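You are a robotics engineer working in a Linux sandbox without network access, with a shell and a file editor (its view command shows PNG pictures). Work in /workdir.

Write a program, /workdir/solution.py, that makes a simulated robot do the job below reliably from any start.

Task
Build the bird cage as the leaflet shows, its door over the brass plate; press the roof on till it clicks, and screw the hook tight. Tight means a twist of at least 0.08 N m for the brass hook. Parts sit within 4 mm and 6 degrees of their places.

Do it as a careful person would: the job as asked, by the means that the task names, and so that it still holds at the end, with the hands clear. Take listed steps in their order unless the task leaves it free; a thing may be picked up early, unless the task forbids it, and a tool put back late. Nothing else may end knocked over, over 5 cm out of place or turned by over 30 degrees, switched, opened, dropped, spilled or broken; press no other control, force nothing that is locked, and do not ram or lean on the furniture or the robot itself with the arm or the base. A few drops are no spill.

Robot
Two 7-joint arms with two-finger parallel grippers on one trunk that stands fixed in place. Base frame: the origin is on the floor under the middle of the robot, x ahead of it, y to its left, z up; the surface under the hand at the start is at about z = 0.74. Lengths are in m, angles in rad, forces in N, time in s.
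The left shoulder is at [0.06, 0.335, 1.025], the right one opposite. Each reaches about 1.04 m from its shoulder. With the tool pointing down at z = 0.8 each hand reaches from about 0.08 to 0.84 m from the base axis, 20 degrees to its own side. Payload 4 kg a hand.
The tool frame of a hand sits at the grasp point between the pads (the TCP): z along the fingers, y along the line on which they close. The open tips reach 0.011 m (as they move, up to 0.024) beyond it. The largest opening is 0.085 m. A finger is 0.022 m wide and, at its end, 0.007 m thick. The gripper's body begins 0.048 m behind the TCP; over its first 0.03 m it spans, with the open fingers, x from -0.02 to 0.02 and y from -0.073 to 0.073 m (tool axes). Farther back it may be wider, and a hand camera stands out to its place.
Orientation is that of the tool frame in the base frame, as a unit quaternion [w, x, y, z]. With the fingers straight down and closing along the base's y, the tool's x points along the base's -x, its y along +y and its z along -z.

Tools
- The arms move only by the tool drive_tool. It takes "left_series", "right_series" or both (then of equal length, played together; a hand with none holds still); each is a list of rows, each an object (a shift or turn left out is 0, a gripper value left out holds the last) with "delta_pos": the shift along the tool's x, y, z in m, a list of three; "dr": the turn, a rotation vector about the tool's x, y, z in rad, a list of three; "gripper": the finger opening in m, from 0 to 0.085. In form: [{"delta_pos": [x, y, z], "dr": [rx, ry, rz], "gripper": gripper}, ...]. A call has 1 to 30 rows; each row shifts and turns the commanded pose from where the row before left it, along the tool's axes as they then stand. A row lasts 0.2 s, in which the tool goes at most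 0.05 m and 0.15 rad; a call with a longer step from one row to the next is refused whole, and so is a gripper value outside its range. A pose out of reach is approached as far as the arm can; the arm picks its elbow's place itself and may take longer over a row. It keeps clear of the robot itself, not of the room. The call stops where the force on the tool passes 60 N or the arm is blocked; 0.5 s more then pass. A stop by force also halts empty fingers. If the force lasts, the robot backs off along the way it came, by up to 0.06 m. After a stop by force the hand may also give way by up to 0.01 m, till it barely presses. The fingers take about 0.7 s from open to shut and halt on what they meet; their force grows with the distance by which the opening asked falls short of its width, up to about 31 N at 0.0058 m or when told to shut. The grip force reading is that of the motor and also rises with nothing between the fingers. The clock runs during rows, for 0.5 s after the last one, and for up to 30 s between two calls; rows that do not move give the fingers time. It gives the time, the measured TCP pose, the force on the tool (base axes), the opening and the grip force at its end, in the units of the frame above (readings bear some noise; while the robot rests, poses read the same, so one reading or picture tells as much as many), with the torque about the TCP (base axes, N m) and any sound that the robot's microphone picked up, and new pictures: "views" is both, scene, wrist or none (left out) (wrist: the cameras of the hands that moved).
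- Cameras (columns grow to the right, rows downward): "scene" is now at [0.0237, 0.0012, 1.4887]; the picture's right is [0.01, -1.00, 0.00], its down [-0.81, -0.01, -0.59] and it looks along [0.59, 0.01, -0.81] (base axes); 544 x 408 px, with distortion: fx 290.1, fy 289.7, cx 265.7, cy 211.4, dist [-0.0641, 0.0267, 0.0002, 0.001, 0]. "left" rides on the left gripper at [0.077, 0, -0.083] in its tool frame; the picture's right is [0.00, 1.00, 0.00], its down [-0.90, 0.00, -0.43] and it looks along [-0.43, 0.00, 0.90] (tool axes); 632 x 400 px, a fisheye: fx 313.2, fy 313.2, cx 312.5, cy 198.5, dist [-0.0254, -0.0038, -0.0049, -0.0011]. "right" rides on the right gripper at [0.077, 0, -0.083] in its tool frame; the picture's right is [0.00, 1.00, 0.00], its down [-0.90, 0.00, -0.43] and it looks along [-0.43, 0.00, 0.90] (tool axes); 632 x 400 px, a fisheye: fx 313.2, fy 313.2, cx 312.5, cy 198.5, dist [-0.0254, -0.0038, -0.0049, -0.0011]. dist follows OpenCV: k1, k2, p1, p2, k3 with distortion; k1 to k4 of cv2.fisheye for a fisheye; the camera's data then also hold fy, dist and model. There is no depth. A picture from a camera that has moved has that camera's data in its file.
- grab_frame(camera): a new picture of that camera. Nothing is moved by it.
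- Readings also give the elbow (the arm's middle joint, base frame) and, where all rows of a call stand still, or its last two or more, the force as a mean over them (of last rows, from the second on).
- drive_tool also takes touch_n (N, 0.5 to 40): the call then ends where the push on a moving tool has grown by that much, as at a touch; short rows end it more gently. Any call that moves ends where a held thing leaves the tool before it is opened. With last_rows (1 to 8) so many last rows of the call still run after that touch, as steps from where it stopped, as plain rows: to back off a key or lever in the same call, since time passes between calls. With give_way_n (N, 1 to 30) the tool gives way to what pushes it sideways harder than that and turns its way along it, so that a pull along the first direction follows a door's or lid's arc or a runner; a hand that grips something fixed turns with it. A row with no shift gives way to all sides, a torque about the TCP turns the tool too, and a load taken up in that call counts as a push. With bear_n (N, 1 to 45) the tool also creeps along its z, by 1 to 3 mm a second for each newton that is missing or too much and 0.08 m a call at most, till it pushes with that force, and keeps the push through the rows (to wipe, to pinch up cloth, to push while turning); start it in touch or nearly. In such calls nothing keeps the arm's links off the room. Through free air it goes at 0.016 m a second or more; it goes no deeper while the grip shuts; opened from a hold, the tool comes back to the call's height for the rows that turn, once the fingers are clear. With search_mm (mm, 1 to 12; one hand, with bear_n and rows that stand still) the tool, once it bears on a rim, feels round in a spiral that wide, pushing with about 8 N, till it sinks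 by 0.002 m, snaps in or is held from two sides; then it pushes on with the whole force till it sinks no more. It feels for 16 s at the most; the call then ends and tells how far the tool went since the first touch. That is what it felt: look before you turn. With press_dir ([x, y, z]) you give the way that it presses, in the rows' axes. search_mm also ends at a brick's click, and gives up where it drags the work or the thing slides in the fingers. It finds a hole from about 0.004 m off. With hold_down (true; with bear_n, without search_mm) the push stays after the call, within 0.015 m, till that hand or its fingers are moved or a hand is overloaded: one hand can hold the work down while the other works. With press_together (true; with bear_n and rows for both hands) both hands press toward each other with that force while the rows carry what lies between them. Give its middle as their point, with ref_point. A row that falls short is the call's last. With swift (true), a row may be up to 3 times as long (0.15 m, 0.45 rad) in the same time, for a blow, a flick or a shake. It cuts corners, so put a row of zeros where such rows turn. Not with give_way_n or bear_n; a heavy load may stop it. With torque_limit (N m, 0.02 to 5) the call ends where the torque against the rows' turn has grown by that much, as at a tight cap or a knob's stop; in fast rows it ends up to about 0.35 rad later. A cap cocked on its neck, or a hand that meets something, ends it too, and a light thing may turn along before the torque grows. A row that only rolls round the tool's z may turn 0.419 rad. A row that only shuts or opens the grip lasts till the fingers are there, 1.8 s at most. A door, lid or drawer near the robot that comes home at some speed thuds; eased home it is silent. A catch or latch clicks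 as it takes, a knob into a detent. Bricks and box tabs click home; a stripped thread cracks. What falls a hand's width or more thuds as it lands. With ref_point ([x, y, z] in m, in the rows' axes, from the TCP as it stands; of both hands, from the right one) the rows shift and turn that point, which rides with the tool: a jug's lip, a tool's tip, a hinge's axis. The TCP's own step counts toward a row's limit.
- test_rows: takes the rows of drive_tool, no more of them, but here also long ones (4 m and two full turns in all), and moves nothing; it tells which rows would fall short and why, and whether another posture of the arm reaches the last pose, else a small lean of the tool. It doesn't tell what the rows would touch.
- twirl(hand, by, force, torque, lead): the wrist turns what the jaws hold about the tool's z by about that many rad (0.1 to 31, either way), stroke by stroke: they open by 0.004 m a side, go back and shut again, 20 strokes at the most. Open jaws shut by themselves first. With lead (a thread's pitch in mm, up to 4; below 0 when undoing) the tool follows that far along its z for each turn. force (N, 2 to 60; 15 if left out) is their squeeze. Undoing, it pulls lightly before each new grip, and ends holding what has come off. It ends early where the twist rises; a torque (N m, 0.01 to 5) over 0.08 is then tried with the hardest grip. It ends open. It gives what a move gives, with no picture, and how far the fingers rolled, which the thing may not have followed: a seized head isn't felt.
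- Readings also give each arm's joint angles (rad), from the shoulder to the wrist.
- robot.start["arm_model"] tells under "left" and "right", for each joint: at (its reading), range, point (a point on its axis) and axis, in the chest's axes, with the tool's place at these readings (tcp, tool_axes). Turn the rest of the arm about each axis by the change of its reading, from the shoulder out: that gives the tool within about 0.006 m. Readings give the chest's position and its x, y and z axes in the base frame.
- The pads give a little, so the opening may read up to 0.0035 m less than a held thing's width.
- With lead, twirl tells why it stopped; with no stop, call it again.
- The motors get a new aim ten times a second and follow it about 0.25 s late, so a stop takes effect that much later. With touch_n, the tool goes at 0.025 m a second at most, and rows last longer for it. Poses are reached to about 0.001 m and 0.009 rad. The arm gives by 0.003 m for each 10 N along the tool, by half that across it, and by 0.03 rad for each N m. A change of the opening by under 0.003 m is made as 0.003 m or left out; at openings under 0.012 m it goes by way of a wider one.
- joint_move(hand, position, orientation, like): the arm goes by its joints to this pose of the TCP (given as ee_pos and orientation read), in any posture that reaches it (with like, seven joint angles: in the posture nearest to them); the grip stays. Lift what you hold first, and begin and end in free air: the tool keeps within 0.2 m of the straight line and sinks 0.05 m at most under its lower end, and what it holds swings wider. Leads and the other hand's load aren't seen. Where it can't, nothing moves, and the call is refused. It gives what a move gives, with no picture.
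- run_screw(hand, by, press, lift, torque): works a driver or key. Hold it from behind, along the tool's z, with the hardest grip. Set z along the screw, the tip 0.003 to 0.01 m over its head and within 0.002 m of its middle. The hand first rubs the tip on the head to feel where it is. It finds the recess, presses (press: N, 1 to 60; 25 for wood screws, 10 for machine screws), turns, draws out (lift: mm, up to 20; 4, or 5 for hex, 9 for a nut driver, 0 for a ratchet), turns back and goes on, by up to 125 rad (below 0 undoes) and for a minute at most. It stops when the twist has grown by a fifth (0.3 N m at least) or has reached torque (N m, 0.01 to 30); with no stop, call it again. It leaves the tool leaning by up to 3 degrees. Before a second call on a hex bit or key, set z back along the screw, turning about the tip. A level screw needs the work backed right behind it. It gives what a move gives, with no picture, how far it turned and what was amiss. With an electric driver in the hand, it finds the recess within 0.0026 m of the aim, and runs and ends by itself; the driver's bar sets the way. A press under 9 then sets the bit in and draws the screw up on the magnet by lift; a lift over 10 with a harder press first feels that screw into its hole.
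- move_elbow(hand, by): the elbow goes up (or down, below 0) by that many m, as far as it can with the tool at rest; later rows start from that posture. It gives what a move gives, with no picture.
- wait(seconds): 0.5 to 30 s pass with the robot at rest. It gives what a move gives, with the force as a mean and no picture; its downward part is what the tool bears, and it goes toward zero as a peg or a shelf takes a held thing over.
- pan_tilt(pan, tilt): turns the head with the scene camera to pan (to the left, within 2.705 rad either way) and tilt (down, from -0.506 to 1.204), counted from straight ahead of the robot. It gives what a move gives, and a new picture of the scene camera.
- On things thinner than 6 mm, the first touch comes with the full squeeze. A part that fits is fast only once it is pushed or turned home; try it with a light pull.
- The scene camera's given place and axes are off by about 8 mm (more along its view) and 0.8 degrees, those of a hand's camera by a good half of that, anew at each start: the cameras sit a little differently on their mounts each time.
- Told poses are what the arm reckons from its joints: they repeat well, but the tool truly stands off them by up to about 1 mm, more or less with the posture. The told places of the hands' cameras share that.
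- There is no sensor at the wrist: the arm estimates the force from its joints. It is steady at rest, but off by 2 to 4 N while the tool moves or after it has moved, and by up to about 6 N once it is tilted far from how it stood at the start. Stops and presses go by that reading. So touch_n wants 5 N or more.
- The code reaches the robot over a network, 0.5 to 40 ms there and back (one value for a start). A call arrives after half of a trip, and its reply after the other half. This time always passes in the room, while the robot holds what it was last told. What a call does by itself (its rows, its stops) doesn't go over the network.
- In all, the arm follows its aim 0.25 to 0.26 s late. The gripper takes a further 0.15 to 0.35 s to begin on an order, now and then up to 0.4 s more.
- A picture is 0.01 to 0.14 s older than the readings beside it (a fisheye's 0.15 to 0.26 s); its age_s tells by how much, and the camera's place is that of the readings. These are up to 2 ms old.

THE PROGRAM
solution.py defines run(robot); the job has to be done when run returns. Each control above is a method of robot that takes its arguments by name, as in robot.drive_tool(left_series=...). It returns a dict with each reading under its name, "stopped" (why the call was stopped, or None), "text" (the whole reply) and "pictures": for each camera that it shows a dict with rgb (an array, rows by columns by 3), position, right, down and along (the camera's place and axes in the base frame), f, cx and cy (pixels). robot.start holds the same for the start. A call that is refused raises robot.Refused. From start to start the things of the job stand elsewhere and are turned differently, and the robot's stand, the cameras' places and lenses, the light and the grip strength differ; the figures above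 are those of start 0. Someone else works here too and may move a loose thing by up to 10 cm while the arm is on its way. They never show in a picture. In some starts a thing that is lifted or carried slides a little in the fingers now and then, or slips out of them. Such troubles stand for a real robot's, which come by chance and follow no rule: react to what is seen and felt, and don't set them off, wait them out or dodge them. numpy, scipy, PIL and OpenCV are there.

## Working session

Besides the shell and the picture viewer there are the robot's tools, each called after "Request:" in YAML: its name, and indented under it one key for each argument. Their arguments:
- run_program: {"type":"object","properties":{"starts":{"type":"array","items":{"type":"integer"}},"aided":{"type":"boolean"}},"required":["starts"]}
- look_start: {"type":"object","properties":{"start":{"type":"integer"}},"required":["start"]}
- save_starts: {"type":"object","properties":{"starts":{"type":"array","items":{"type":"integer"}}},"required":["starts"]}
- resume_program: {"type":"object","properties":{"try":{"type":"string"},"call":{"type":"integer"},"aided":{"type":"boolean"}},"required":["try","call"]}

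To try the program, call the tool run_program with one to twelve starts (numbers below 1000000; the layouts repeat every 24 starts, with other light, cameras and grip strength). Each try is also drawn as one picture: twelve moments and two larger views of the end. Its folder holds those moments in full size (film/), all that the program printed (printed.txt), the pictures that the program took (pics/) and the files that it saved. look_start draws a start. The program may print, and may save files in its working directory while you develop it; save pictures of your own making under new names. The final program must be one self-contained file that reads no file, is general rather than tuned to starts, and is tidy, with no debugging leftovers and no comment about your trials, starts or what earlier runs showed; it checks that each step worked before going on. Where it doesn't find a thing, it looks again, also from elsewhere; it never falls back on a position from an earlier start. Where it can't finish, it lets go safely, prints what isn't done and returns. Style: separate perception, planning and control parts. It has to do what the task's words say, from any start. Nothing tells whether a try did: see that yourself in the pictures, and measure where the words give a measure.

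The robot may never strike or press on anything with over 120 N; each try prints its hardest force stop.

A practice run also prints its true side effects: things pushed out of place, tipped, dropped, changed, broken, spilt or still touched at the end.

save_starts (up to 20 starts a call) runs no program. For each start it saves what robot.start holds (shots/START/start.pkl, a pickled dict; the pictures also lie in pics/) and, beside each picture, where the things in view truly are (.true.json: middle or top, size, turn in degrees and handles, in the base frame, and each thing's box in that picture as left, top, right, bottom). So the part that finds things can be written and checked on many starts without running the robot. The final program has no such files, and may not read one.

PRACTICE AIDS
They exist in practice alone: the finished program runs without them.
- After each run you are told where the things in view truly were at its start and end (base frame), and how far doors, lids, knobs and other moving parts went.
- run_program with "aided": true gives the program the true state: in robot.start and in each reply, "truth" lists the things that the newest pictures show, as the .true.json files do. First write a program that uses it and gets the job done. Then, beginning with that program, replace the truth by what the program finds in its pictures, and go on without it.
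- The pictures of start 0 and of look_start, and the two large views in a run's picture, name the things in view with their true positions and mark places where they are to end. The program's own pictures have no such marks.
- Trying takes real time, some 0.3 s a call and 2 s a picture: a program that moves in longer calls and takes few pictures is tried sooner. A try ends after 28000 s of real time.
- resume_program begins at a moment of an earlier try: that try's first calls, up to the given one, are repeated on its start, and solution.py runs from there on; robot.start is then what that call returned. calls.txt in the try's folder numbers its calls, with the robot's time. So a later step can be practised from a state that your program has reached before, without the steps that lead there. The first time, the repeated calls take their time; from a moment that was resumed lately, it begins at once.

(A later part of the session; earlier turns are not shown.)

```bash
cd /workdir; cat src/25_search.py src/30_scene.py src/40_reach.py
```

```text
# ======================================================================================
# Perception: searching the whole table by colour
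# ======================================================================================

class Chart:
    """Views from above, at any height, of how well the pictures' colours suit each material."""
    CELL = 0.003
    LEVEL = 0.008
    X, Y = np.meshgrid(np.arange(0.25, 1.06, CELL), np.arange(-0.76, 0.74, CELL), indexing="ij")
    RIM = 55        # cells around the part of the table that is searched
    UNSEEN = -0.15  # the log odds of a place that no picture shows

    def __init__(self, pictures, known):
        self.odds = {picture: np.where(self._clear(picture, known), self._odds(picture), np.float32(self.UNSEEN))
                     for picture in pictures}
        self.layers = {}

    @staticmethod
    def _odds(picture):
        """Log odds at each pixel: of each material against the bare table, and of the table against the rest."""
        tones = picture.tones(cv2.GaussianBlur(picture.rgb, (0, 0), 0.6))
        likely = np.array([likeness(tones, colour) for colour in COLOURS]) + 0.1
        table = likely[MATERIAL["table"]]
        odds = likely / np.maximum(table, 0.35)
        odds[[MATERIAL["table"], MATERIAL["hollow"]]] = table / np.maximum(table, likely[MATERIAL["china"]].clip(0.35))
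        return np.log(odds).astype(np.float32)

    @staticmethod
    def _clear(picture, known):
        """1 where a pixel shows the table or what stands on it, 0 where it shows the hand or a known thing."""
        a, b = (angles.ravel() for angles in np.meshgrid(np.arange(-1.1, 1.1, 0.02), np.arange(-0.7, 0.7, 0.02)))
        rays = np.c_[np.sin(a) * np.cos(b), np.sin(b), np.cos(a) * np.cos(b)] @ picture.view[:3, :3].T
        eye = picture.view[:3, 3]
        blocks = [Thing("hand", picture.pads, picture.tool)] + [thing for thing in known if thing.shape is not TABLE]
        clear = np.ones(picture.rgb.shape[:2], np.float32)
        for pixel in picture.project(eye + rays[first_hits(blocks, eye, rays)[0] < 2])[0]:
            cv2.circle(clear, np.rint(pixel).astype(int).tolist(), 8, 0, -1)
        return clear

    def layer(self, material, level):
        if (material, level) not in self.layers:
            points = np.dstack([self.X, self.Y, np.full_like(self.X, TABLE_Z + level * self.LEVEL)])
            total, weights = 0.3 * self.UNSEEN, 0.3
            for picture, odds in self.odds.items():
                if (picture, level) not in self.layers:
                    pixels, inside = picture.project(points)
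                    weight = inside * unit(picture.view[:3, 3] - points)[..., 2] ** 4
                    self.layers[picture, level] = np.clip(pixels, -10, 2000).astype(np.float32), weight.astype(np.float32)
                pixels, weight = self.layers[picture, level]
                total = total + weight * cv2.remap(odds[material], pixels, None, cv2.INTER_LINEAR)
                weights = weights + weight
            layer = total / weights
            self.layers[material, level] = (layer + cv2.dilate(layer, np.ones((3, 3)))) / 2
        return self.layers[material, level]

    def _template(self, shape):
        """Points on a shape's top and on the table around it, about as many of each kind."""
        x, y = np.meshgrid(*(np.arange(shape.low[i] - 0.013, shape.high[i] + 0.014, 2 * MM) for i in (0, 1)))
        eye = np.array([0, 0, 9.0])
        rays = unit(np.c_[x.ravel(), y.ravel(), np.zeros(x.size)] - eye)
        depth, material, _ = first_hits([Thing("sought", shape, np.eye(4))], eye, rays)
        bare = material == MATERIAL["unknown"]
        points = eye + rays * np.where(bare, 9 / -rays[:, 2], depth)[:, None]
        material[bare] = MATERIAL["table"]
        hollow = material == MATERIAL["hollow"]
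        points[hollow, 2] = np.median(points[~bare & ~hollow, 2])
        near, far = (cv2.dilate((~bare).reshape(x.shape).astype(np.uint8), np.ones((k, k))).ravel() for k in (5, 15))
        kinds = np.c_[material, np.rint(points[:, 2] / self.LEVEL).astype(int)]
        usable = ~bare | (far > near)
        chance, chosen = np.random.default_rng(0), []
        for kind in np.unique(kinds[usable], axis=0):
            members = np.flatnonzero(usable & (kinds == kind).all(1))
            chosen += list(chance.choice(members, min(int(2 * math.sqrt(len(members))), 80, len(members)), replace=False))
        return points[chosen, :2], kinds[chosen]

    def places(self, shape, yaws):
        """Yields the upright poses at which the colours suit the shape, the best first."""
        points, kinds = self._template(shape)
        rim, (rows, columns) = self.RIM, self.X.shape
        scores = np.zeros((len(yaws), rows - 2 * rim, columns - 2 * rim), np.float32)
        for score, yaw in zip(scores, yaws):
            cells = np.rint(points @ turn("z", yaw)[:2, :2].T / self.CELL).astype(int).clip(-rim, rim) + rim
            for (i, j), kind in zip(cells, kinds):
                score += self.layer(*kind)[i:i + score.shape[0], j:j + score.shape[1]]
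        x, y = self.X[rim:-rim, rim:-rim], self.Y[rim:-rim, rim:-rim]
        while True:
            k, i, j = np.unravel_index(scores.argmax(), scores.shape)
            yield upright(x[i, j], y[i, j], TABLE_Z, yaws[k])
            alike = abs((np.array(yaws) - yaws[k] + 180) % 360 - 180) < 10
            scores[alike[:, None, None] & (np.hypot(x - x[i, j], y - y[i, j]) < 0.016)] = -np.inf


# ======================================================================================
# Perception: the things on the table
# ======================================================================================

ROUGH = spread(7, 7, 0, 0, 0, 4)
FINE = spread(2, 2, 0, 0, 0, 1.2)
LOOSE = spread(1.5, 1.5, 1.5, 1.2, 1.2, 1.2)        # more play than this marks a way in which a part can slip
POOR_FIT, GOOD_FIT, SURE_FIT = 0.25, 0.4, 0.6      # shares of a thing's edges that are found

# The yaws at which each shape is sought, counted from its last one.
YAWS = {FRAME: range(-44, 45, 4), PAN: range(-45, 45, 5), ROOF: range(-44, 45, 4), RACK: range(-180, 180, 4),
        PERCH_HOLDER: range(-90, 90, 5), DOOR_HOLDER: range(-180, 180, 6), CUP: [0]}


def arm_errors(pictures):
    return {picture: ARM_ERROR for picture in pictures}


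class Scene:
    """All things of the job, as last seen."""

    def __init__(self):
        self.frame = Thing("cage frame", FRAME)
        self.pan = Thing("floor pan", PAN)
        self.rack = Thing("grille rack", RACK)
        self.front = Thing("front grille", FRONT_GRILLE)
        self.sides = [Thing(f"{which} side grille", SIDE_GRILLE) for which in ("first", "second")]
        self.back = Thing("back grille", BACK_GRILLE)
        self.cups = [Thing(f"{which} seed cup", CUP) for which in ("first", "second")]
        self.perch = Thing("perch", PERCH)
        self.perch_holder = Thing("perch holder", PERCH_HOLDER)
        self.door = Thing("sliding door", DOOR)
        self.door_holder = Thing("door holder", DOOR_HOLDER)
        self.roof = Thing("roof", ROOF)
        self.hook = Thing("hook", HOOK)
        self.table = Thing("table", TABLE, np.eye(4))
        grilles = [self.front, *self.sides, self.back]
        self.things = [self.frame, self.pan, self.roof, self.rack, *grilles, self.perch_holder, self.perch,
                       self.door_holder, self.door, self.hook, *self.cups]
        places = {self.perch: shift(z=0.032), self.door: shift(-0.025, 0, SHELF),
                  self.hook: shift(0.045, 0, SHELF) @ turn("z", 90),
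                  **{grille: shift(0, slot, SHELF) for grille, slot in zip(grilles, SLOTS)}}
        for part, place in places.items():
            part.pose = NOWHERE @ place
        # The parts that each holder has in it, and how far they may shift there.
        self.holders = {self.frame: [], self.rack: grilles, self.perch_holder: [self.perch],
                        self.door_holder: [self.door, self.hook]}
        self.slack = {self.frame: spread(1, 1, 0, 0, 0, 1), self.rack: spread(4, 0.6, 0, 1.2, 0, 0.3),
                      self.perch_holder: spread(4, 0.7, 0, 0, 0, 0.5), self.door_holder: spread(2, 1, 0, 1.5, 0, 2)}

    def company(self, thing):
        """The thing with its holder and all else that is in that holder, the holder first."""
        for holder, parts in self.holders.items():
            if thing is holder or thing in parts:
                return [holder, *parts]
        return [thing]

    def put_in(self, part, holder):
        """Notes that a part now belongs with this holder; with itself, that it is on its own."""
        for parts in self.holders.values():
            if part in parts:
                parts.remove(part)
        if holder is not part:
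            self.holders[holder].append(part)

    def scenery(self, without=()):
        return [thing for thing in self.things + [self.table] if thing not in without]

    def adjust(self, members, pictures, play, enough=GOOD_FIT):
        """Refits things that stand together. Returns whether they were seen there."""
        group = Group(members, members[0].pose)
        fit = Fit(pictures, [group], self.scenery(members), {group: play, **arm_errors(pictures)}).search().refine()
        seen = fit.best_support(group) > enough
        if seen:
            group.commit()
        return seen

    def settle(self, holder, pictures):
        """Refits a holder's parts one by one, then the holder. Returns those of them that were seen."""
        plays = {**{part: self.slack[holder] for part in self.holders[holder]}, holder: FINE}
        return [thing for thing, play in plays.items() if self.adjust([thing], pictures, play)]

    def relocate(self, thing, pictures, play):
        """Refits a thing near where it was; one in a holder with that holder first. Returns whether it was seen."""
        members = self.company(thing)
        if len(members) == 1:
            return self.adjust(members, pictures, play)
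        return self.adjust(members, pictures, play, POOR_FIT) and thing in self.settle(members[0], pictures)

    def find(self, thing, pictures):
        """Searches the table for a thing, with all that it holds. Returns those of them that were found."""
        members = self.company(thing)
        group, scenery = Group(members, thing.pose), self.scenery(members)
        yaws = np.add(YAWS[thing.shape], yaw_of(thing.pose))
        best, found = SURE_FIT if len(members) == 1 else GOOD_FIT, None
        for group.pose in itertools.islice(Chart(pictures, scenery).places(group.shape, yaws), 5):
            near = sorted(pictures, key=lambda picture: np.linalg.norm((picture.view - group.pose)[:2, 3]))[:2]
            fit = Fit(near, [group], scenery, {group: ROUGH, **arm_errors(near)}).search().refine()
            if fit.support(group) > best:
                best, found = fit.support(group), (group.pose, near)
        if found is None:
            return []
        group.pose, near = found
        group.commit()
        return members if len(members) == 1 or thing is self.frame else self.settle(thing, near)

    def take_stock(self, pictures):
        """Finds everything anew. Returns the things that are not seen."""
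        seen = []
        for thing in self.things:
            if thing is self.company(thing)[0] and thing.shape in YAWS:
                seen += self.find(thing, pictures)
        return [thing for thing in self.things if thing not in seen]

    def face_plate(self, pictures):
        """Turns the frame's pose so that its brass plate lies where the most brass is seen."""
        def brass(pose, picture):
            pixels, inside = picture.project(apply(pose, PLATE))
            return np.mean(inside * likeness(picture.tones(picture.sample(pixels[None]))[0], COLOURS[MATERIAL["brass"]]))

        self.frame.pose = max((self.frame.pose @ turn("z", yaw) for yaw in QUARTERS),
                              key=lambda pose: sum(brass(pose, picture) ** 2 for picture in pictures))

    @staticmethod
    def calibrate_on_pads(pictures):
        """Fits the hand cameras' mounting errors to the finger pads."""
        for camera in {picture.camera: None for picture in pictures}:
            own = [picture for picture in pictures if picture.camera is camera]
            camera.pose = np.eye(4)
            Fit(own, [], [], {camera: MOUNT_ERROR}, fingers=True).search(40).search(24).search(10).refine()

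    def calibrate_on_frame(self, pictures):
        """Fits the mounting errors to the pads and the frame at once. Returns whether all pictures agree."""
        Fit(pictures, [self.frame], self.scenery(), {self.frame: ROUGH}).search().refine()
        free = {self.frame: ROUGH, **{picture.camera: MOUNT_ERROR for picture in pictures}, **arm_errors(pictures)}
        fit = Fit(pictures, [self.frame], self.scenery(), free, fingers=True).refine((3, 2, 1.5)).refine()
        return all(fit.support(self.frame, picture) > GOOD_FIT for picture in pictures)

    def refit_cage(self, pictures, hands):
        """Refits the frame, which may slide, and moves its parts along. Returns whether it was seen."""
        cage = Group(self.company(self.frame), self.frame.pose)
        free = {self.frame: FINE, **arm_errors(pictures)}
        seen = Fit(pictures, [self.frame], self.scenery() + hands, free).search().refine().best_support(self.frame)
        if seen > POOR_FIT:
            cage.pose = self.frame.pose
        cage.commit()
        return seen > POOR_FIT

    def sight(self, part, pivot, play, pictures, hands, receivers=None):
        """Fits a part that may have moved about pivot. Returns whether it was seen.

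        With receivers (the parts that it goes into, with their play) it is fitted against the cage.
        """
        held = Group([part], pivot)
        cage = {} if receivers is None else {self.frame: 0 * FINE, **receivers}
        best, found = 0, None
        for widening, reach, enough in ((1, 14, POOR_FIT), (2.5, 24, GOOD_FIT), (5, 40, GOOD_FIT)):
            held.pose = pivot
            free = {held: play * np.where(play > LOOSE, widening, 1), **arm_errors(pictures), **cage}
            fit = Fit(pictures, [held, *cage], self.scenery([part]) + hands, free).search(reach).refine()
            if fit.best_support(held) > max(enough, best + 0.1):
                best, found = fit.best_support(held), held.pose
            if best > SURE_FIT:
                break
        if found is not None:
            held.pose = found
            held.commit()
        return found is not None


# ======================================================================================
# Planning: what the arms can reach
# ======================================================================================

SIGN = {"left": 1, "right": -1}
UPPER_ARM, FOREARM, WRIST = 0.4208, 0.3144, 0.3095
WRIST_LIMITS = np.array([3.054, 2.042, 3.054])
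SWIVELS = np.arange(-40, 51, 10) * DEG      # of the elbow about the shoulder-wrist line, from straight up
TOO_HARD = 30.0
TRAVEL_Z = 1.03

Posture = namedtuple("Posture", "strain joints elbow")


def shoulder(side):
    return np.array([0.06, 0.335 * SIGN[side], 1.025])


def wrist_of(poses):
    return poses[..., :3, 3] - WRIST * poses[..., :3, 2]


def posture(side, poses):
    """The easiest way to hold the arm through a path: its strain, first joints and elbows."""
    poses = np.reshape(poses, (-1, 4, 4))
    line = wrist_of(poses) - shoulder(side)
    span = np.linalg.norm(line, axis=1, keepdims=True)
    if span.max() > UPPER_ARM + FOREARM - 0.003 or span.min() < 0.255:
        return Posture(np.inf, None, None)
    line = line / span
    above = unit(UP - line * line[:, 2:])
    outward = np.cross(above, line) * SIGN[side]
    along = (UPPER_ARM ** 2 - FOREARM ** 2 + span ** 2) / (2 * span)
    swivel = SWIVELS[:, None, None]
    upper = along * line + np.sqrt(UPPER_ARM ** 2 - along ** 2) * (np.cos(swivel) * above + np.sin(swivel) * outward)
    fore = unit(span * line - upper)
    hinge = unit(np.cross(upper, fore))
    hand = np.stack([np.cross(hinge, fore), hinge, fore], -2) @ (poses[:, :3, :3] * (-1, -1, 1))
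    wrists = np.array([np.stack([np.arctan2(flip * hand[..., 1, 2], flip * hand[..., 0, 2]),
                                 flip * np.arccos(np.clip(hand[..., 2, 2], -1, 1)),
                                 np.arctan2(flip * hand[..., 2, 1], -flip * hand[..., 2, 0])], -1)
                       for flip in (1, -1)])
    elbows = shoulder(side) + upper
    margin = (WRIST_LIMITS - abs(np.unwrap(wrists, axis=2))).min((2, 3))
    strain = ((SWIVELS / 0.7) ** 2 + (wrists[..., 0] ** 2).max(2) / 4
              + (np.maximum(0.45 - margin, 0) / 0.12) ** 2 + np.where(margin < 0.08, np.inf, 0)
              + (np.maximum(0.3 - abs(wrists[..., 1]).min(2), 0) / 0.12) ** 2
              + (np.maximum(abs(elbows[..., 1]).max(1) - 0.48, 0) / 0.03) ** 2
              + (max(span.max() - 0.70, 0) / 0.012) ** 2 + (max(0.30 - span.min(), 0) / 0.02) ** 2)
    flip, best = np.unravel_index(strain.argmin(), strain.shape)
    joints = np.r_[shoulder_joints(unit(upper[best, 0]), fore[best, 0], line[0]), wrists[flip, best, 0]]
    joints[::2] *= SIGN[side] * np.array([-1, 1, 1, 1])
    return Posture(strain[flip, best], joints, elbows[best])


def shoulder_joints(upper, fore, heading):
    lean = 1 if upper[:2] @ heading[:2] >= 0 else -1
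    first, second = math.atan2(lean * upper[1], lean * upper[0]), lean * math.acos(upper[2])
    x, y, z = fore @ (turn("z", first / DEG) @ turn("y", second / DEG))[:3, :3]
    return first, second, math.atan2(y, x), math.acos(z)


def line_path(start, end, step=0.04, angle=7.0, long_way=False):
    """Poses along a straight way, without its start. The long way turns the other way round."""
    six = untwist(inverse(start) @ end)
    degrees = np.linalg.norm(six[3:]) / DEG
    if long_way:
        six[3:] *= 1 - 360 / degrees
        degrees = 360 - degrees
    count = max(1, math.ceil(np.linalg.norm(six[:3]) / step), math.ceil(degrees / angle))
    shares = np.arange(1, count + 1)[:, None] / count
    steps = np.tile(np.eye(4), (count, 1, 1))
    steps[:, :3, 3], steps[:, :3, :3] = shares * six[:3], Rotation.from_rotvec(shares * six[3:]).as_matrix()
    return list(start @ steps)


def drawn_in(side, pose):
    """The pose, moved level toward the shoulder till it is within easy reach."""
    line = wrist_of(pose) - shoulder(side)
    allowed = math.sqrt(max(0.712 ** 2 - line[2] ** 2, 0))
    return shift(*line[:2] * (min(allowed / np.linalg.norm(line[:2]), 1) - 1)) @ pose


def lofted(side, pose):
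    """The pose, lifted clear of all that stands on the table."""
    return drawn_in(side, raised(pose, max(TRAVEL_Z - pose[2, 3], 0)))


def viewpoint(target, azimuth, elevation, distance, roll=0):
    """The tool pose whose camera looks at target along a heading, tipped down by elevation."""
    camera = (shift(*target) @ turn("z", azimuth) @ turn("y", 90 + elevation)
              @ turn("z", roll - 90) @ shift(z=-distance))
    return camera @ inverse(MOUNT)
```

```bash
cd /workdir; cat src/50_plans.py src/60_arm.py
```

```text
# ======================================================================================
# Planning: grips, transfers, views and the way of the rack
# ======================================================================================

CARRY_Z = TABLE_Z + PIN_TOP + 16 * MM   # a carried part's underside passes this high
UNSEAT = 0.05                           # a part is free of its holder this far up
BACK_OFF = 0.04                         # the last stretch to a grip runs along the fingers

# width: of the part between the pads; opening: of the fingers on their way to it;
# poses: tool poses in the part's frame, each with its cost; turns: yaws at which the part looks the same.
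Grips = namedtuple("Grips", "width opening poses turns")
Transfer = namedtuple("Transfer", "cost grip start_turn goal_turn long_way joints")


def pinch(x, y, z, width, yaw=0, lean=0, camera=1):
    """A tool pose from above with the middle of its fingertips at (x, y, z).

    It closes across the direction yaw; lean tips the wrist toward that direction,
    and camera tells whether the camera rides on that side (1) or on the other (-1).
    """
    return (shift(x * MM, y * MM, z * MM) @ turn("z", yaw) @ turn("y", lean) @ turn("z", 90 - 90 * camera)
            @ turn("x", 180) @ shift(z=-fingertip(width)))


def dip(lean):
    """How far a leaning fingertip's corner lies under its middle, in mm."""
    return 11 * abs(math.sin(lean * DEG))


def rail_grip(x, lean, camera):
    """A tool pose that holds a grille's top rail flat between the pads."""
    return pinch(x, 0, 142, 0.006, 0, lean, camera) @ shift(z=0.017)


PAN_GRIPS = Grips(0.003, 0.03, [(pinch(x, -68.5, 11, 0.003, 0, 0, camera), (x / 40) ** 2)
                                for x in (-20, 0, 20) for camera in (1, -1)], QUARTERS)
GRILLE_GRIPS = Grips(0.006, 0.03, [(rail_grip(x, lean, camera), (x / 25) ** 2 + (lean / 30) ** 2)
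                                   for x in (-30, -15, 0, 15, 30) for lean in range(-50, 51, 5)
                                   for camera in (1, -1) if camera * lean < 25], (0,))
CUP_GRIPS = Grips(0.037, 0.06, [(pinch(-5 * math.sin(lean * DEG), 0, 13.5 + dip(lean), 0.037, 0, lean, camera),
                                 (lean / 40) ** 2)
                                for lean in (35, 45, 55) for camera in (1, -1)], range(0, 360, 10))
PERCH_GRIPS = Grips(0.012, 0.035, [(pinch(x, 0, dip(lean) - 10, 0.012, 0, lean, camera),
                                    (x / 25) ** 2 + (lean / 20) ** 2)
                                   for x in (-30, -15, 0, 15, 30) for lean in (-15, 0, 15)
                                   for camera in (1, -1)], (0, 180))
DOOR_GRIPS = Grips(0.014, 0.032, [(pinch(0, -4 - 11 * math.cos(lean * DEG), 55, 0.014, -90, lean, camera),
                                   ((lean - 25) / 15) ** 2 + 6 * (camera < 0))
                                  for lean in range(10, 41, 5) for camera in (1, -1)], (0,))
ROOF_GRIPS = Grips(0.0275, 0.06, [(pinch(0, 0, 38, 0.0275, yaw, lean, camera) @ shift(z=-dip(lean) * MM),
                                  (lean / 10) ** 2)
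                                 for yaw in (0, 45) for lean in (0, 10, 20) for camera in (1, -1)], QUARTERS)
HOOK_GRIPS = Grips(0.026, 0.04, [(pinch(0, 0, 3, 0.026), 0)], (0, 180))


class Clutter:
    """The things that a hand has to keep clear of."""

    def __init__(self, things):
        self.points = np.vstack([apply(thing.pose, thing.shape.cloud) for thing in things])

    def clearance(self, shape, poses, limit=0.03):
        return min(shape.distance(apply(inverse(pose), self.points), limit) for pose in poses)

    def crowding(self, poses, opening):
        """A cost that grows as a hand at these poses comes near to anything."""
        room = self.clearance(hand_shape(opening), poses, 0.012)
        return ((0.012 - room) / 0.003) ** 2 if room > 1.5 * MM else np.inf


def at_height(pose, z):
    return raised(pose, z - pose[2, 3])


def carry_height(shape, goal):
    return max(CARRY_Z - shape.low[2], goal[2, 3] + 0.022)


def way_out(side, part_pose, grip, height):
    """Tool poses from a grip up to the carrying height: straight up first, then drawn in if need be."""
    low = part_pose @ grip
    high = at_height(part_pose, height) @ grip
    return [low, raised(low, min(UNSEAT, high[2, 3] - low[2, 3])), drawn_in(side, high)]


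def way_in(goal, grip, height):
    return [at_height(goal, height) @ grip, goal @ grip]


def stop_cost(side, clutter, way, opening):
    """How hard a way to or from a grip is on the arm, and how near to things it takes the hand."""
    low = min(way, key=lambda pose: pose[2, 3])
    strain = posture(side, way + [low @ shift(z=-BACK_OFF)]).strain
    if strain > TOO_HARD:
        return np.inf
    return strain + clutter.crowding([raised(low, z) for z in (0.008, 0.04, 0.08, 0.12)], opening)


def plan_transfer(side, part, goal, grips, things):
    """The easiest grip and way to take a part to its goal, or None."""
    clutter = Clutter([thing for thing in things if thing is not part])
    origin, height = levelled(part.pose), carry_height(part.shape, goal)
    options = []
    for grip, cost in grips.poses:
        ends = [(stop_cost(side, clutter, way_in(goal @ turn("z", yaw), grip, height), grips.width + 0.008), yaw)
                for yaw in grips.turns]
        if min(ends)[0] < TOO_HARD:
            starts = [(stop_cost(side, clutter, way_out(side, origin @ turn("z", yaw), grip, height),
                                 grips.opening), yaw) for yaw in grips.turns]
            options += [Transfer(cost + a + b, grip, turn("z", first), turn("z", last), False, None)
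                        for a, first in starts for b, last in ends if a + b < TOO_HARD]
    plans = []
    for option in sorted(options, key=lambda option: option.cost)[:60]:
        low, free, high = way_out(side, origin @ option.start_turn, option.grip, height)
        over, end = way_in(goal @ option.goal_turn, option.grip, height)
        rise = [pose @ inverse(option.grip) for pose in line_path(free, high, 0.03)]
        if np.linalg.norm(high[:2, 3] - low[:2, 3]) > MM and clutter.clearance(part.shape, rise) < 6 * MM:
            continue
        for long_way in (False, True)[:1 + (gap(high, over)[1] > 60)]:
            way = [lofted(side, low), low, free, high] + line_path(high, over, 0.08, 15, long_way) + [end]
            strain, joints, _ = posture(side, way)
            if strain < TOO_HARD:
                plans.append(option._replace(cost=option.cost + strain + len(way) / 20,
                                             long_way=long_way, joints=joints))
    return min(plans, key=lambda plan: plan.cost, default=None)


def grille_seat(frame, facing):
    """Where a grille stands whose y axis points into the cage, facing that many degrees from its back."""
    return frame @ turn("z", facing - 90) @ shift(0, -GROOVE, SILL)


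def drag_stops(start, heading, distance, yaw):
    """The rack's poses as it is turned on the spot, drawn straight and turned again.

    Its handle is the front grille, which would slide in its slot if pushed sideways.
    """
    turned = upright(*start[:3, 3], heading)
    drawn = turned @ shift(y=-distance)
    return [start, turned, drawn, upright(*drawn[:3, 3], yaw)]


def plan_handle_grip(side, stops, handle):
    """The best grip on the handle for taking the rack through its stops, and the joints to begin with."""
    places = [pose @ handle for a, b in zip(stops, stops[1:]) for pose in [a] + line_path(a, b, 0.03, 10)]
    options = []
    for lean, camera in itertools.product((-20, 0, 20), (1, -1)):
        grip = rail_grip(0, lean, camera)
        way = [place @ grip for place in places]
        strain, joints, _ = posture(side, [lofted(side, way[0])] + way + [lofted(side, way[-1])])
        options.append((strain + (lean / 20) ** 2, grip, joints))
    cost, grip, joints = min(options, key=lambda option: option[0])
    return (grip, joints) if cost < TOO_HARD else None


def plan_drag(side, rack, front, things, price):
    """The rack's stops on a free way to the place that price likes best, or None.

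    things are those that do not ride on the rack; price gives a cost for each of many rack poses.
    """
    yaws = yaw_of(rack.pose) + np.arange(-60, 61, 5)
    distances = np.arange(-18, 19) * 0.01
    drawn = np.array([[drag_stops(rack.pose, yaw, distance, yaw)[2] for distance in distances] for yaw in yaws])
    ends = np.tile(np.array([turn("z", yaw) for yaw in yaws]), (len(yaws), len(distances), 1, 1, 1))
    ends[..., 3] = drawn[:, :, None, :, 3]
    points = np.unique(np.round(Clutter(things).points[:, :2] / 0.008), axis=0) * 0.008
    points = points[np.linalg.norm(points - rack.pose[:2, 3], axis=1) < 0.35]
    room = np.array([abs((points - row[..., None, :2, 3]) @ row[..., :2, :2] - (0, 0.005)).max(-1).min(-1, initial=1)
                     for row in ends])
    mid_yaw, mid_distance = len(yaws) // 2, len(distances) // 2
    free = room >= min(0.117, room[mid_yaw, mid_distance, mid_yaw] - MM)
    free &= (abs(ends[..., 1, 3]) < 0.42) & (ends[..., 0, 3] > 0.56) & (ends[..., 0, 3] < 0.83)
    i, j, k = np.indices(free.shape)
    costs = price(ends) + (abs(i - mid_yaw) + abs(j - mid_distance) + abs(k - i)) / 2

    def between(a, b):
        return slice(min(a, b), max(a, b) + 1)

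    tried = 0
    for i, j, k in sorted(np.argwhere(free & (costs < 2 * TOO_HARD)).tolist(), key=lambda index: costs[tuple(index)]):
        if (free[mid_yaw, mid_distance, between(mid_yaw, i)].all() and free[i, between(mid_distance, j), i].all()
                and free[i, j, between(i, k)].all()):
            stops = drag_stops(rack.pose, yaws[i], distances[j], yaws[k])
            if plan_handle_grip(side, stops, inverse(rack.pose) @ levelled(front.pose)):
                return stops
            tried += 1
            if tried == 200:
                break
    return None


def reach_price(side, rack, seats, things):
    """Prices rack poses by how hard they make it to take grilles to their seats."""
    clutter = Clutter(things)

    def price(ends):
        total = 0
        for part, seat in seats.items():
            height = carry_height(part.shape, seat)
            lift = UNSEAT if part.shape is BACK_GRILLE else height - part.pose[2, 3]
            easiest = np.full(ends.shape[:-2], np.inf)
            for grip, cost in GRILLE_GRIPS.poses:
                cost += stop_cost(side, clutter, way_in(seat, grip, height), GRILLE_GRIPS.opening)
                if cost < TOO_HARD:
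                    wrists = ends @ np.r_[wrist_of(inverse(rack.pose) @ raised(part.pose, lift) @ grip), 1]
                    span = np.linalg.norm(wrists[..., :3] - shoulder(side), axis=-1)
                    easiest = np.minimum(easiest, cost + (np.maximum(span - 0.69, 0) / 0.008) ** 2)
            total = total + np.where(easiest < 18, easiest, np.inf)
        return total
    return price


def home_price(home):
    """Prices rack poses by how far they are from home."""
    def price(ends):
        distance = np.linalg.norm(ends[..., :2, 3] - home[:2, 3], axis=-1)
        degrees = np.arccos(np.clip(ends[..., :2, 0] @ home[:2, 0], -1, 1)) / DEG
        return (distance / 0.006) ** 2 + (degrees / 4) ** 2
    return price


def body(side, pose, elbow):
    """Balls that cover an arm: their middles and radii."""
    joints = [shoulder(side), elbow, wrist_of(pose), apply(pose, (0, 0, -0.06))]
    middles = np.vstack([np.linspace(a, b, 8) for a, b in zip(joints, joints[1:])]
                        + [apply(pose, [(0.075, 0, -0.12), (0, 0.035, -0.01), (0, -0.035, -0.01)])])
    return middles, np.r_[np.full(24, 0.058), 0.05, 0.035, 0.035]


def room_between(a, b):
    return (np.linalg.norm(a[0][:, None] - b[0], axis=2) - a[1][:, None] - b[1]).min()


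def plan_views(side, target, wish, things, other_bodies, sights=()):
    """Where a hand's camera sees target as nearly as it can from wish (azimuth, elevation, distance).

    Yields the poses of a way there and the joints to begin with, the best first.
    """
    clutter = Clutter(things)
    options = []
    for across, up, back, roll in itertools.product(range(-45, 46, 15), (-15, 0, 15), (0, 0.04, 0.08),
                                                    (0, 180, 45, -45, 135, -135)):
        view = viewpoint(target, wish[0] + across, wish[1] + up, wish[2] + back, roll)
        standoff = shift(*unit((view @ MOUNT)[:3, 3] - target) * 0.06) @ view
        way = [lofted(side, standoff), standoff, view]
        strain, joints, elbows = posture(side, way)
        cost = strain + (across / 20) ** 2 + (up / 15) ** 2 + back / 0.03 + (roll % 180 > 0)
        if cost < TOO_HARD:
            options.append((cost, way, joints, elbows[-1]))
    for _, way, joints, elbow in sorted(options, key=lambda option: option[0]):
        own = body(side, way[-1], elbow)
        if all(room_between(own, other) > 0.025 for other in other_bodies) and own[0][:, 2].min() > 0.8:
            if clutter.clearance(hand_shape(0.085), way) > 0.025:
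                yield way, joints


# ======================================================================================
# Control: the arms
# ======================================================================================

class Trouble(Exception):
    """Something did not go as planned."""


class Rig:
    """The robot, its newest readings and a count of the clicks heard."""

    def __init__(self, robot):
        self.robot = robot
        self.readings = dict(robot.start)
        self.clicks = 0

    def call(self, control, **arguments):
        try:
            reply = getattr(self.robot, control)(**arguments)
        except self.robot.Refused as refusal:
            raise Trouble(f"the robot refused {control}: {refusal}") from refusal
        self.readings.update(reply)
        self.clicks += bool(re.search(r"heard:.*(snap|click)", reply["text"]))
        return reply


class Arm:
    """One arm and its load, whose pose it keeps up to date."""
    WIDE = 0.085

    def __init__(self, rig, side):
        self.rig, self.side = rig, side
        self.camera = Camera(side)
        self.aim = self.pose        # the pose last commanded
        self.way_back = None        # the pose through which it leaves a tight spot
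        self.load = None
        self.hold = None            # the load's pose in the tool frame
        self.load_width = None

    def reading(self, name):
        return np.array(self.rig.readings[f"{self.side}_{name}"])

    @property
    def pose(self):
        pose = shift(*self.reading("ee_pos"))
        pose[:3, :3] = Rotation.from_quat(np.roll(self.reading("orientation"), -1)).as_matrix()
        return pose

    @property
    def opening(self):
        return float(self.reading("gripper_width"))

    @property
    def push(self):
        """The force with which the tool bears down."""
        return self.reading("contact_force")[2]

    @property
    def hand(self):
        return Thing("hand", hand_shape(round(self.opening, 3)), self.pose)

    def carry(self, load):
        """Notes that the fingers hold this thing, as it is now thought to stand."""
        self.load, self.hold, self.load_width = load, inverse(self.pose) @ load.pose, self.opening

    def command(self, control, **arguments):
        reply = self.rig.call(control, **arguments)
        if "out of reach" in reply["text"]:
            reply["stopped"] = reply["stopped"] or "out of reach"
        if reply["stopped"]:
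            self.aim = self.pose
        if self.load:
            self.load.pose = self.pose @ self.hold
            if "left the tool" in reply["text"] or self.opening < self.load_width / 2:
                lost, self.load = self.load, None
                raise Trouble(f"the {lost.name} slipped out of the fingers")
        return reply

    def play(self, rows, **options):
        return self.command("drive_tool", **{f"{self.side}_series": rows}, **options)["stopped"]

    def follow(self, path, opening=None, **options):
        """Drives through the poses, one to a row. Returns why it stopped, or None."""
        for first in range(0, len(path), 30):
            rows = []
            for pose in path[first:first + 30]:
                step = untwist(inverse(self.aim) @ pose)
                step = np.r_[step[:3].round(4), step[3:].round(3)]      # as finely as the robot takes them
                self.aim = self.aim @ twist(step)
                rows.append({"delta_pos": step[:3].tolist(), "dr": step[3:].tolist()})
            if opening is not None:
                rows[0]["gripper"] = float(opening)
            stopped = self.play(rows, **options)
            if stopped:
                return stopped
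        return None

    def move(self, goal, step=0.04, angle=7.0, **options):
        return self.follow(line_path(self.aim, goal, step, angle), **options)

    def bring(self, place, step, angle=7.0, long_way=False, **options):
        """Moves the load to this place. Returns why it stopped, or None.

        The arm ignores changes of under a millimetre, so the way ends in a short stroke from above.
        """
        goal = place @ inverse(self.load.pose) @ self.aim
        way = line_path(self.aim, raised(goal, 3 * MM), step, angle, long_way)
        return self.follow(way + line_path(way[-1], goal, 0.0016), **options)

    def sink(self, z, step, force):
        """Lowers the load to this height. Returns whether it touched something first."""
        return bool(self.move(raised(self.aim, z - self.load.pose[2, 3]), step, touch_n=force))

    def feel(self, force, width):
        """Bears down and feels round for the load to sink in, then eases off."""
        down = (-UP @ self.aim[:3, :3]).tolist()
        self.play([{}] * 5, bear_n=force, search_mm=width, press_dir=down)
        self.play([{}] * 4, bear_n=1, press_dir=down)
        self.aim = self.pose

    def travel(self, goal, joints=None):
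        """Goes by the joints, so that it arrives in a chosen posture."""
        joints = posture(self.side, goal).joints if joints is None else joints
        if joints is None:
            raise Trouble(f"the {self.side} arm cannot reach its next pose")
        quaternion = np.roll(Rotation.from_matrix(goal[:3, :3]).as_quat(), 1)
        stopped = self.command("joint_move", hand=self.side, position=goal[:3, 3].tolist(),
                               orientation=quaternion.tolist(), like=joints.tolist())["stopped"]
        self.aim = self.pose if stopped else goal
        if gap(self.pose, goal)[0] > 10 * MM:
            raise Trouble(f"the {self.side} arm was stopped on its way: {stopped}")

    def grip(self, opening):
        self.load = None
        self.play([{"gripper": float(opening)}])
        return self.opening

    def twirl(self, by, torque, lead):
        """Screws on what is between the jaws. Returns how far it turned, and whether the torque was reached."""
        reply = self.command("twirl", hand=self.side, by=by, force=15, torque=torque, lead=lead)
        self.aim = self.pose
        return abs(float(reply["fingers rolled"])), "rose to the torque" in (reply["stopped"] or "")

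    def look(self):
        self.command("wait", seconds=0.5)
        reply = self.rig.call("grab_frame", camera=self.side)
        return Picture(reply["pictures"][self.side], self.camera, self.opening)
```

```bash
cd /workdir; cat src/70_crew.py src/75_handling.py
```

```text
# ======================================================================================
# Control: both arms at the table
# ======================================================================================

# Rounds of places (x, y on the hand's own side, camera's elevation and distance) from which the table is searched.
OVERVIEWS = [[(0.52, 0.28, 85, 0.40), (0.70, 0.25, 78, 0.44)],
             [(0.52, 0.13, 85, 0.42), (0.58, 0.38, 88, 0.42)],
             [(0.46, 0.22, 90, 0.38), (0.64, 0.16, 75, 0.42)]]
# Azimuth, elevation and roll of the views of the frame on which the left camera is calibrated.
FRAME_VIEWS = [(-10, 55, 180), (-75, 55, 135), (-35, 65, 0)]


class Crew:
    """The two arms and what they have seen."""

    def __init__(self, robot):
        self.rig = Rig(robot)
        self.arms = {side: Arm(self.rig, side) for side in SIGN}
        self.scene = Scene()

    def other(self, arm):
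        return self.arms["left" if arm.side == "right" else "right"]

    def arm_for(self, thing):
        return self.arms["left" if thing.pose[1, 3] > self.scene.frame.pose[1, 3] else "right"]

    def clear_hands(self):
        """Lifts both hands and brings in one that stands over or beyond the railing."""
        for arm in self.arms.values():
            if abs(arm.aim[1, 3]) > 0.45:
                arm.move(at_height(shift(x=0.25 - arm.aim[0, 3]) @ arm.aim, 1.2))
                if arm.aim[2, 3] < 1.17 or arm.move(shift(y=0.36 * SIGN[arm.side] - arm.aim[1, 3]) @ arm.aim):
                    raise Trouble(f"the {arm.side} hand cannot pass over the railing")
            elif arm.aim[2, 3] < 1.08:
                arm.move(at_height(arm.aim, 1.08))

    def rise(self, arm):
        """Takes an empty hand out of a tight spot and above all that stands on the table."""
        if arm.way_back is not None:
            arm.move(arm.way_back, 0.015)
            arm.way_back = None
        top = max(thing.pose[2, 3] + thing.shape.high[2] for thing in self.scene.scenery())
        height = np.clip(top + 0.09, TRAVEL_Z, TRAVEL_Z + 0.09)
        if arm.aim[2, 3] < TRAVEL_Z - 5 * MM:
            arm.move(lofted(arm.side, arm.aim))
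        if arm.aim[2, 3] < height - 0.02:
            arm.move(drawn_in(arm.side, at_height(arm.aim, height)))

    def park(self, *arms):
        for arm in arms or sorted(self.arms.values(), key=lambda arm: arm.way_back is None):
            rest = shift(0.33, 0.38 * SIGN[arm.side], 1.14) @ turn("x", 180)
            if gap(arm.aim, rest)[0] > 0.01:
                self.rise(arm)
                arm.travel(rest)

    def take_view(self, arm, target, wish, bodies, loads):
        """Brings a hand's camera to look at target. Returns whether there is such a view."""
        self.rise(arm)
        for way, joints in itertools.islice(plan_views(arm.side, target, wish, self.scene.things + loads, bodies), 8):
            try:
                arm.travel(way[0], joints)
            except Trouble:
                continue
            arm.way_back = way[1]
            arm.follow(line_path(way[0], way[1]) + line_path(way[1], way[2]), opening=Arm.WIDE)
            return True
        return False

    def tour(self, views):
        """Takes pictures with each hand in turn; views gives the poses for a side's sign."""
        pictures = []
        self.park()
        for arm in self.arms.values():
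            arm.grip(Arm.WIDE)
            for view in views(SIGN[arm.side]):
                arm.travel(lofted(arm.side, view))
                pictures.append(arm.look())
            self.park(arm)
        return pictures

    def overviews(self):
        """Yields pictures of the table, each time with more of them."""
        pictures = []
        for spots in OVERVIEWS:
            pictures += self.tour(lambda sign: [viewpoint((x, sign * y, TABLE_Z + 0.02), 0, elevation, distance)
                                                for x, y, elevation, distance in spots])
            yield pictures

    def survey(self):
        """Finds the frame, calibrates the hand cameras on it and finds all else."""
        scene = self.scene
        for pictures in self.overviews():
            scene.calibrate_on_pads(pictures)
            if not scene.find(scene.frame, pictures):
                continue
            middle = scene.frame.pose[:3, 3] + (0, 0, 0.08)
            views = self.tour(lambda sign: [viewpoint(middle, sign * azimuth, elevation, 0.36, sign * roll)
                                            for azimuth, elevation, roll in FRAME_VIEWS])
            scene.face_plate(pictures + views)
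            if not scene.calibrate_on_frame(views):
                raise Trouble("the cameras could not be calibrated on the frame")
            if scene.take_stock(pictures):
                self.look_around(scene.things)
            return
        raise Trouble("the cage frame is not found")

    def look_around(self, wanted):
        """Finds everything anew, looking from more places till the wanted things are seen."""
        for pictures in self.overviews():
            missing = [thing.name for thing in self.scene.take_stock(pictures) if thing in wanted]
            if not missing:
                return
        raise Trouble("not found: " + ", ".join(missing))

    def locate(self, arm, thing, play):
        if not self.scene.relocate(thing, [arm.look()], play):
            raise Trouble(f"the {thing.name} is not where it was")

    def grasp(self, arm, part, grips, grip, joints):
        """Closes the fingers on a part, looking at it twice on the way."""
        def tool():
            return levelled(part.pose) @ grip

        self.park(self.other(arm))
        self.rise(arm)
        arm.travel(lofted(arm.side, tool()), joints)
        arm.grip(grips.opening)
        self.locate(arm, part, ROUGH)
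        arm.move(raised(tool() @ shift(z=-BACK_OFF), 0.01))
        self.locate(arm, part, FINE)
        arm.way_back = tool() @ shift(z=-BACK_OFF)
        if arm.move(arm.way_back) or arm.move(tool(), 0.005, touch_n=9):
            raise Trouble(f"the hand met something on its way to the {part.name}")
        if abs(arm.grip(0) - grips.width) > min(2.5 * MM, grips.width / 2):
            arm.grip(grips.opening)
            raise Trouble(f"the fingers did not close on the {part.name}")
        part.pose = levelled(part.pose)
        arm.way_back = None
        arm.carry(part)

    @staticmethod
    def let_go(arm, opening):
        arm.grip(opening)
        arm.move(arm.aim @ shift(z=-BACK_OFF), 0.01)


# ======================================================================================
# Control: one part's way into the cage
# ======================================================================================

# seat: gives the part's goal; entry: how far above it the part first meets what receives it;
# receivers: the parts that it goes into, with their play; slip: its play in the fingers (tool axes);
# view: azimuth (mirrored for the left camera), elevation and distance from which the other hand watches;
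# standoff: how far beside its seat, along the seat's y, it comes down to its entry.
Step = namedtuple("Step", "part grips seat entry receivers slip view standoff", defaults=[0.0])


class Handling:
    """Takes one part to its seat with one hand, while the other one watches."""
    SEATED = 4 * MM     # a part that stops higher than this over its seat has not gone in
    OFFSETS = [shift(x * MM, y * MM) for x, y in ((0, 0), (0, 0), (0, 0.6), (0, -0.6), (1, 0), (-1, 0))]

    def __init__(self, crew, step):
        self.crew, self.scene, self.step, self.part = crew, crew.scene, step, step.part
        nearer = crew.arm_for(step.part)
        for self.arm in (nearer, crew.other(nearer)):
            self.plan = plan_transfer(self.arm.side, step.part, step.seat(), step.grips, self.scene.things)
            if self.plan:
                break
        else:
            raise Trouble(f"there is no way to take the {step.part.name} to its place")
        self.helper = crew.other(self.arm)
        self.watched = False
        self.height = carry_height(step.part.shape, step.seat())
        self.trail = []     # the part's poses on its way out of its holder
        self.anchors = {thing: inverse(self.scene.frame.pose) @ thing.pose for thing in step.receivers}

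    def goal(self, above=0.0, beside=0.0):
        return raised(self.step.seat() @ shift(y=beside) @ self.plan.goal_turn, above)

    @property
    def over_goal(self):
        return at_height(self.goal(beside=self.step.standoff), self.height)

    @property
    def above_seat(self):
        return self.part.pose[2, 3] - self.goal()[2, 3]

    def run(self):
        self.crew.grasp(self.arm, self.part, self.step.grips, self.plan.start_turn @ self.plan.grip, self.plan.joints)
        holder, origin = self.scene.company(self.part)[0], self.part.pose
        self.scene.put_in(self.part, self.part)
        try:
            self.lift()
            self.carry_over()
            self.insert()
        except Trouble:
            self.scene.put_in(self.part, holder)
            if self.arm.load:
                self.put_back()
            self.part.pose = origin
            raise
        self.scene.put_in(self.part, self.scene.frame)
        self.finish()

    def lift(self):
        self.part.pose = self.part.pose @ self.plan.start_turn
        self.arm.carry(self.part)
        low, free, high = way_out(self.arm.side, self.part.pose, self.plan.grip, self.height)
        self.trail = [pose @ inverse(self.plan.grip) for pose in (low, free, high)]
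        if self.arm.follow(line_path(low, free, 0.01) + line_path(free, high, 0.025)):
            raise Trouble(f"the {self.part.name} could not be lifted")
        self.sight(against_cage=False)

    def watch(self, stops, loads=()):
        """Brings the other hand's camera up to the seat, clear of the working arm at these stops."""
        side, (azimuth, elevation, distance) = self.arm.side, self.step.view
        elbows = posture(side, stops).elbow
        if elbows is None:
            elbows = [self.arm.reading("elbow")] * len(stops)
        self.watched = self.crew.take_view(
            self.helper, self.goal(self.step.entry + 0.02)[:3, 3], (azimuth * SIGN[side], elevation, distance),
            [body(side, pose, elbow) for pose, elbow in zip(stops, elbows)], list(loads))

    def carry_over(self):
        arm, grip = self.arm, self.plan.grip
        way = line_path(arm.aim, self.over_goal @ grip, 0.03, 6, self.plan.long_way)
        stops = way[len(way) // 2::3] + [way[-1], self.goal() @ grip]
        self.watch(stops, [Thing("load", self.part.shape, pose @ inverse(grip)) for pose in stops])
        if arm.bring(self.over_goal, 0.03, 6, self.plan.long_way):
            raise Trouble(f"the {self.part.name} could not be carried to the cage")
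        self.align(lambda: self.over_goal, 1.5 * MM)
        if arm.sink(self.goal(self.step.entry + 0.016)[2, 3], 0.005, 9):
            raise Trouble(f"the {self.part.name} met something on its way down")

    def pictures(self):
        return [self.arm.look()] + ([self.helper.look()] if self.watched else [])

    def sight(self, against_cage=True):
        """Finds how the part sits in the fingers and, over the cage, how it stands to that."""
        pictures, hands = self.pictures(), [self.arm.hand]
        if against_cage and not self.scene.refit_cage(pictures, hands):
            raise Trouble("the cage is not where it was")
        for thing, place in self.anchors.items():
            thing.pose = self.scene.frame.pose @ place
        if not self.scene.sight(self.part, self.arm.pose, self.step.slip, pictures, hands,
                                self.step.receivers if against_cage else None):
            raise Trouble(f"the {self.part.name} is not seen in the hand")
        self.arm.carry(self.part)

    def align(self, place, tolerance):
        """Looks and corrects till the part's corners stand over those of place()."""
        corners = np.array([self.part.shape.low, self.part.shape.high])
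        for _ in range(4):
            self.sight()
            misses = apply(self.part.pose, corners) - apply(place(), corners)
            if np.linalg.norm(misses[:, :2], axis=1).max() < tolerance and abs(misses[:, 2]).max() < 3 * MM:
                return
            self.arm.bring(place(), 0.003, 1.0, touch_n=9)

    def insert(self):
        for offset in self.OFFSETS:
            self.align(lambda: self.goal(self.step.entry + 0.004) @ offset, 0.5 * MM)
            if self.lower(self.goal()[2, 3], self.step.entry):
                return
            self.arm.move(raised(self.arm.aim, self.step.entry + 0.007 - self.above_seat), 0.005)
        raise Trouble(f"the {self.part.name} does not go in")

    def enter(self, z):
        """Lowers the part gently into its opening. Returns whether it went in without a touch."""
        return not self.arm.sink(z, 0.0015, 6)

    def lower(self, floor, entry):
        """Lowers the part through an opening that is entry above floor. Returns whether it came down."""
        if self.enter(floor + max(entry - 0.008, -0.002)):
            if self.part.pose[2, 3] < floor + 0.01 or not self.arm.sink(floor + 0.005, 0.005, 10):
                self.arm.sink(floor - 0.003, 0.0015, 6)
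        return self.part.pose[2, 3] < floor + self.SEATED

    def put_back(self):
        """Takes the part back to where it stood, and lets go of it there."""
        arm, (low, free, high) = self.arm, self.trail
        if self.watched or gap(self.part.pose, high)[0] < 0.02:
            arm.move(raised(arm.aim, max(high[2, 3] - self.part.pose[2, 3], 0)), 0.01)
            arm.bring(high, 0.03, 6, self.plan.long_way and gap(self.part.pose, high)[1] > 60)
        arm.bring(free, 0.025)
        self.lower(low[2, 3], free[2, 3] - low[2, 3])
        self.crew.let_go(arm, self.step.grips.width + 0.008)

    def finish(self):
        self.crew.let_go(self.arm, self.step.grips.width + 0.008)
        self.check(self.part, self.goal)

    def check(self, thing, place):
        """Looks whether a thing that has been let go stands at place()."""
        pictures, hands = self.pictures(), [self.arm.hand]
        self.scene.refit_cage(pictures, hands)
        if not self.scene.sight(thing, thing.pose, spread(2, 2, 2, 1.5, 1.5, 1.5), pictures, hands, {}):
            raise Trouble(f"the {thing.name} is not seen in its place")
        distance, degrees = gap(thing.pose, place())
        if distance > 4 * MM or degrees > 6:
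            raise Trouble(f"the {thing.name} is {distance / MM:.0f} mm and {degrees:.0f} degrees off its place")


class PegHandling(Handling):
    """Also feels for the opening when a round part lands on its rim."""
    PRESS = 4

    def enter(self, z):
        if not super().enter(z) and self.above_seat > self.SEATED:
            self.arm.feel(self.PRESS, 3)
        return True


class RoofHandling(Handling):
    """Also presses the roof on till it clicks."""
    SEATED = 6 * MM
    HARDEST_PRESS = 48

    def finish(self):
        arm, clicks = self.arm, self.crew.rig.clicks
        touch, idle = arm.aim, arm.push
        for _ in range(16):
            stopped = arm.move(raised(arm.aim, -1.5 * MM))
            if stopped or self.crew.rig.clicks > clicks or arm.push - idle > self.HARDEST_PRESS:
                break
        arm.move(at_height(arm.aim, min(touch[2, 3], arm.pose[2, 3])), 0.003)
        super().finish()
        if self.crew.rig.clicks == clicks:
            raise Trouble("the roof did not click")


class HookHandling(PegHandling):
    """Also screws the hook down from the top of the thread, which is its seat."""
    SEATED = 2.7 * MM
    PRESS = 8
    TORQUE = 0.18

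    def finish(self):
        arm = self.arm
        arm.grip(self.step.grips.opening)
        arm.move(levelled(self.part.pose) @ self.plan.grip, 0.002, 1.0)
        self.crew.park(self.helper)
        tight = False
        for _ in range(10):
            turned, stopped = arm.twirl(15, self.TORQUE, THREAD_PITCH / MM)
            tight = stopped and turned < 1
            if tight:
                break
        self.crew.let_go(arm, Arm.WIDE)
        self.watch([arm.aim])
        self.part.shape, self.part.pose = COLLAR, self.goal(-THREAD)
        self.check(self.part, lambda: self.goal(-THREAD))
        if not tight:
            raise Trouble("the hook did not come tight")
```

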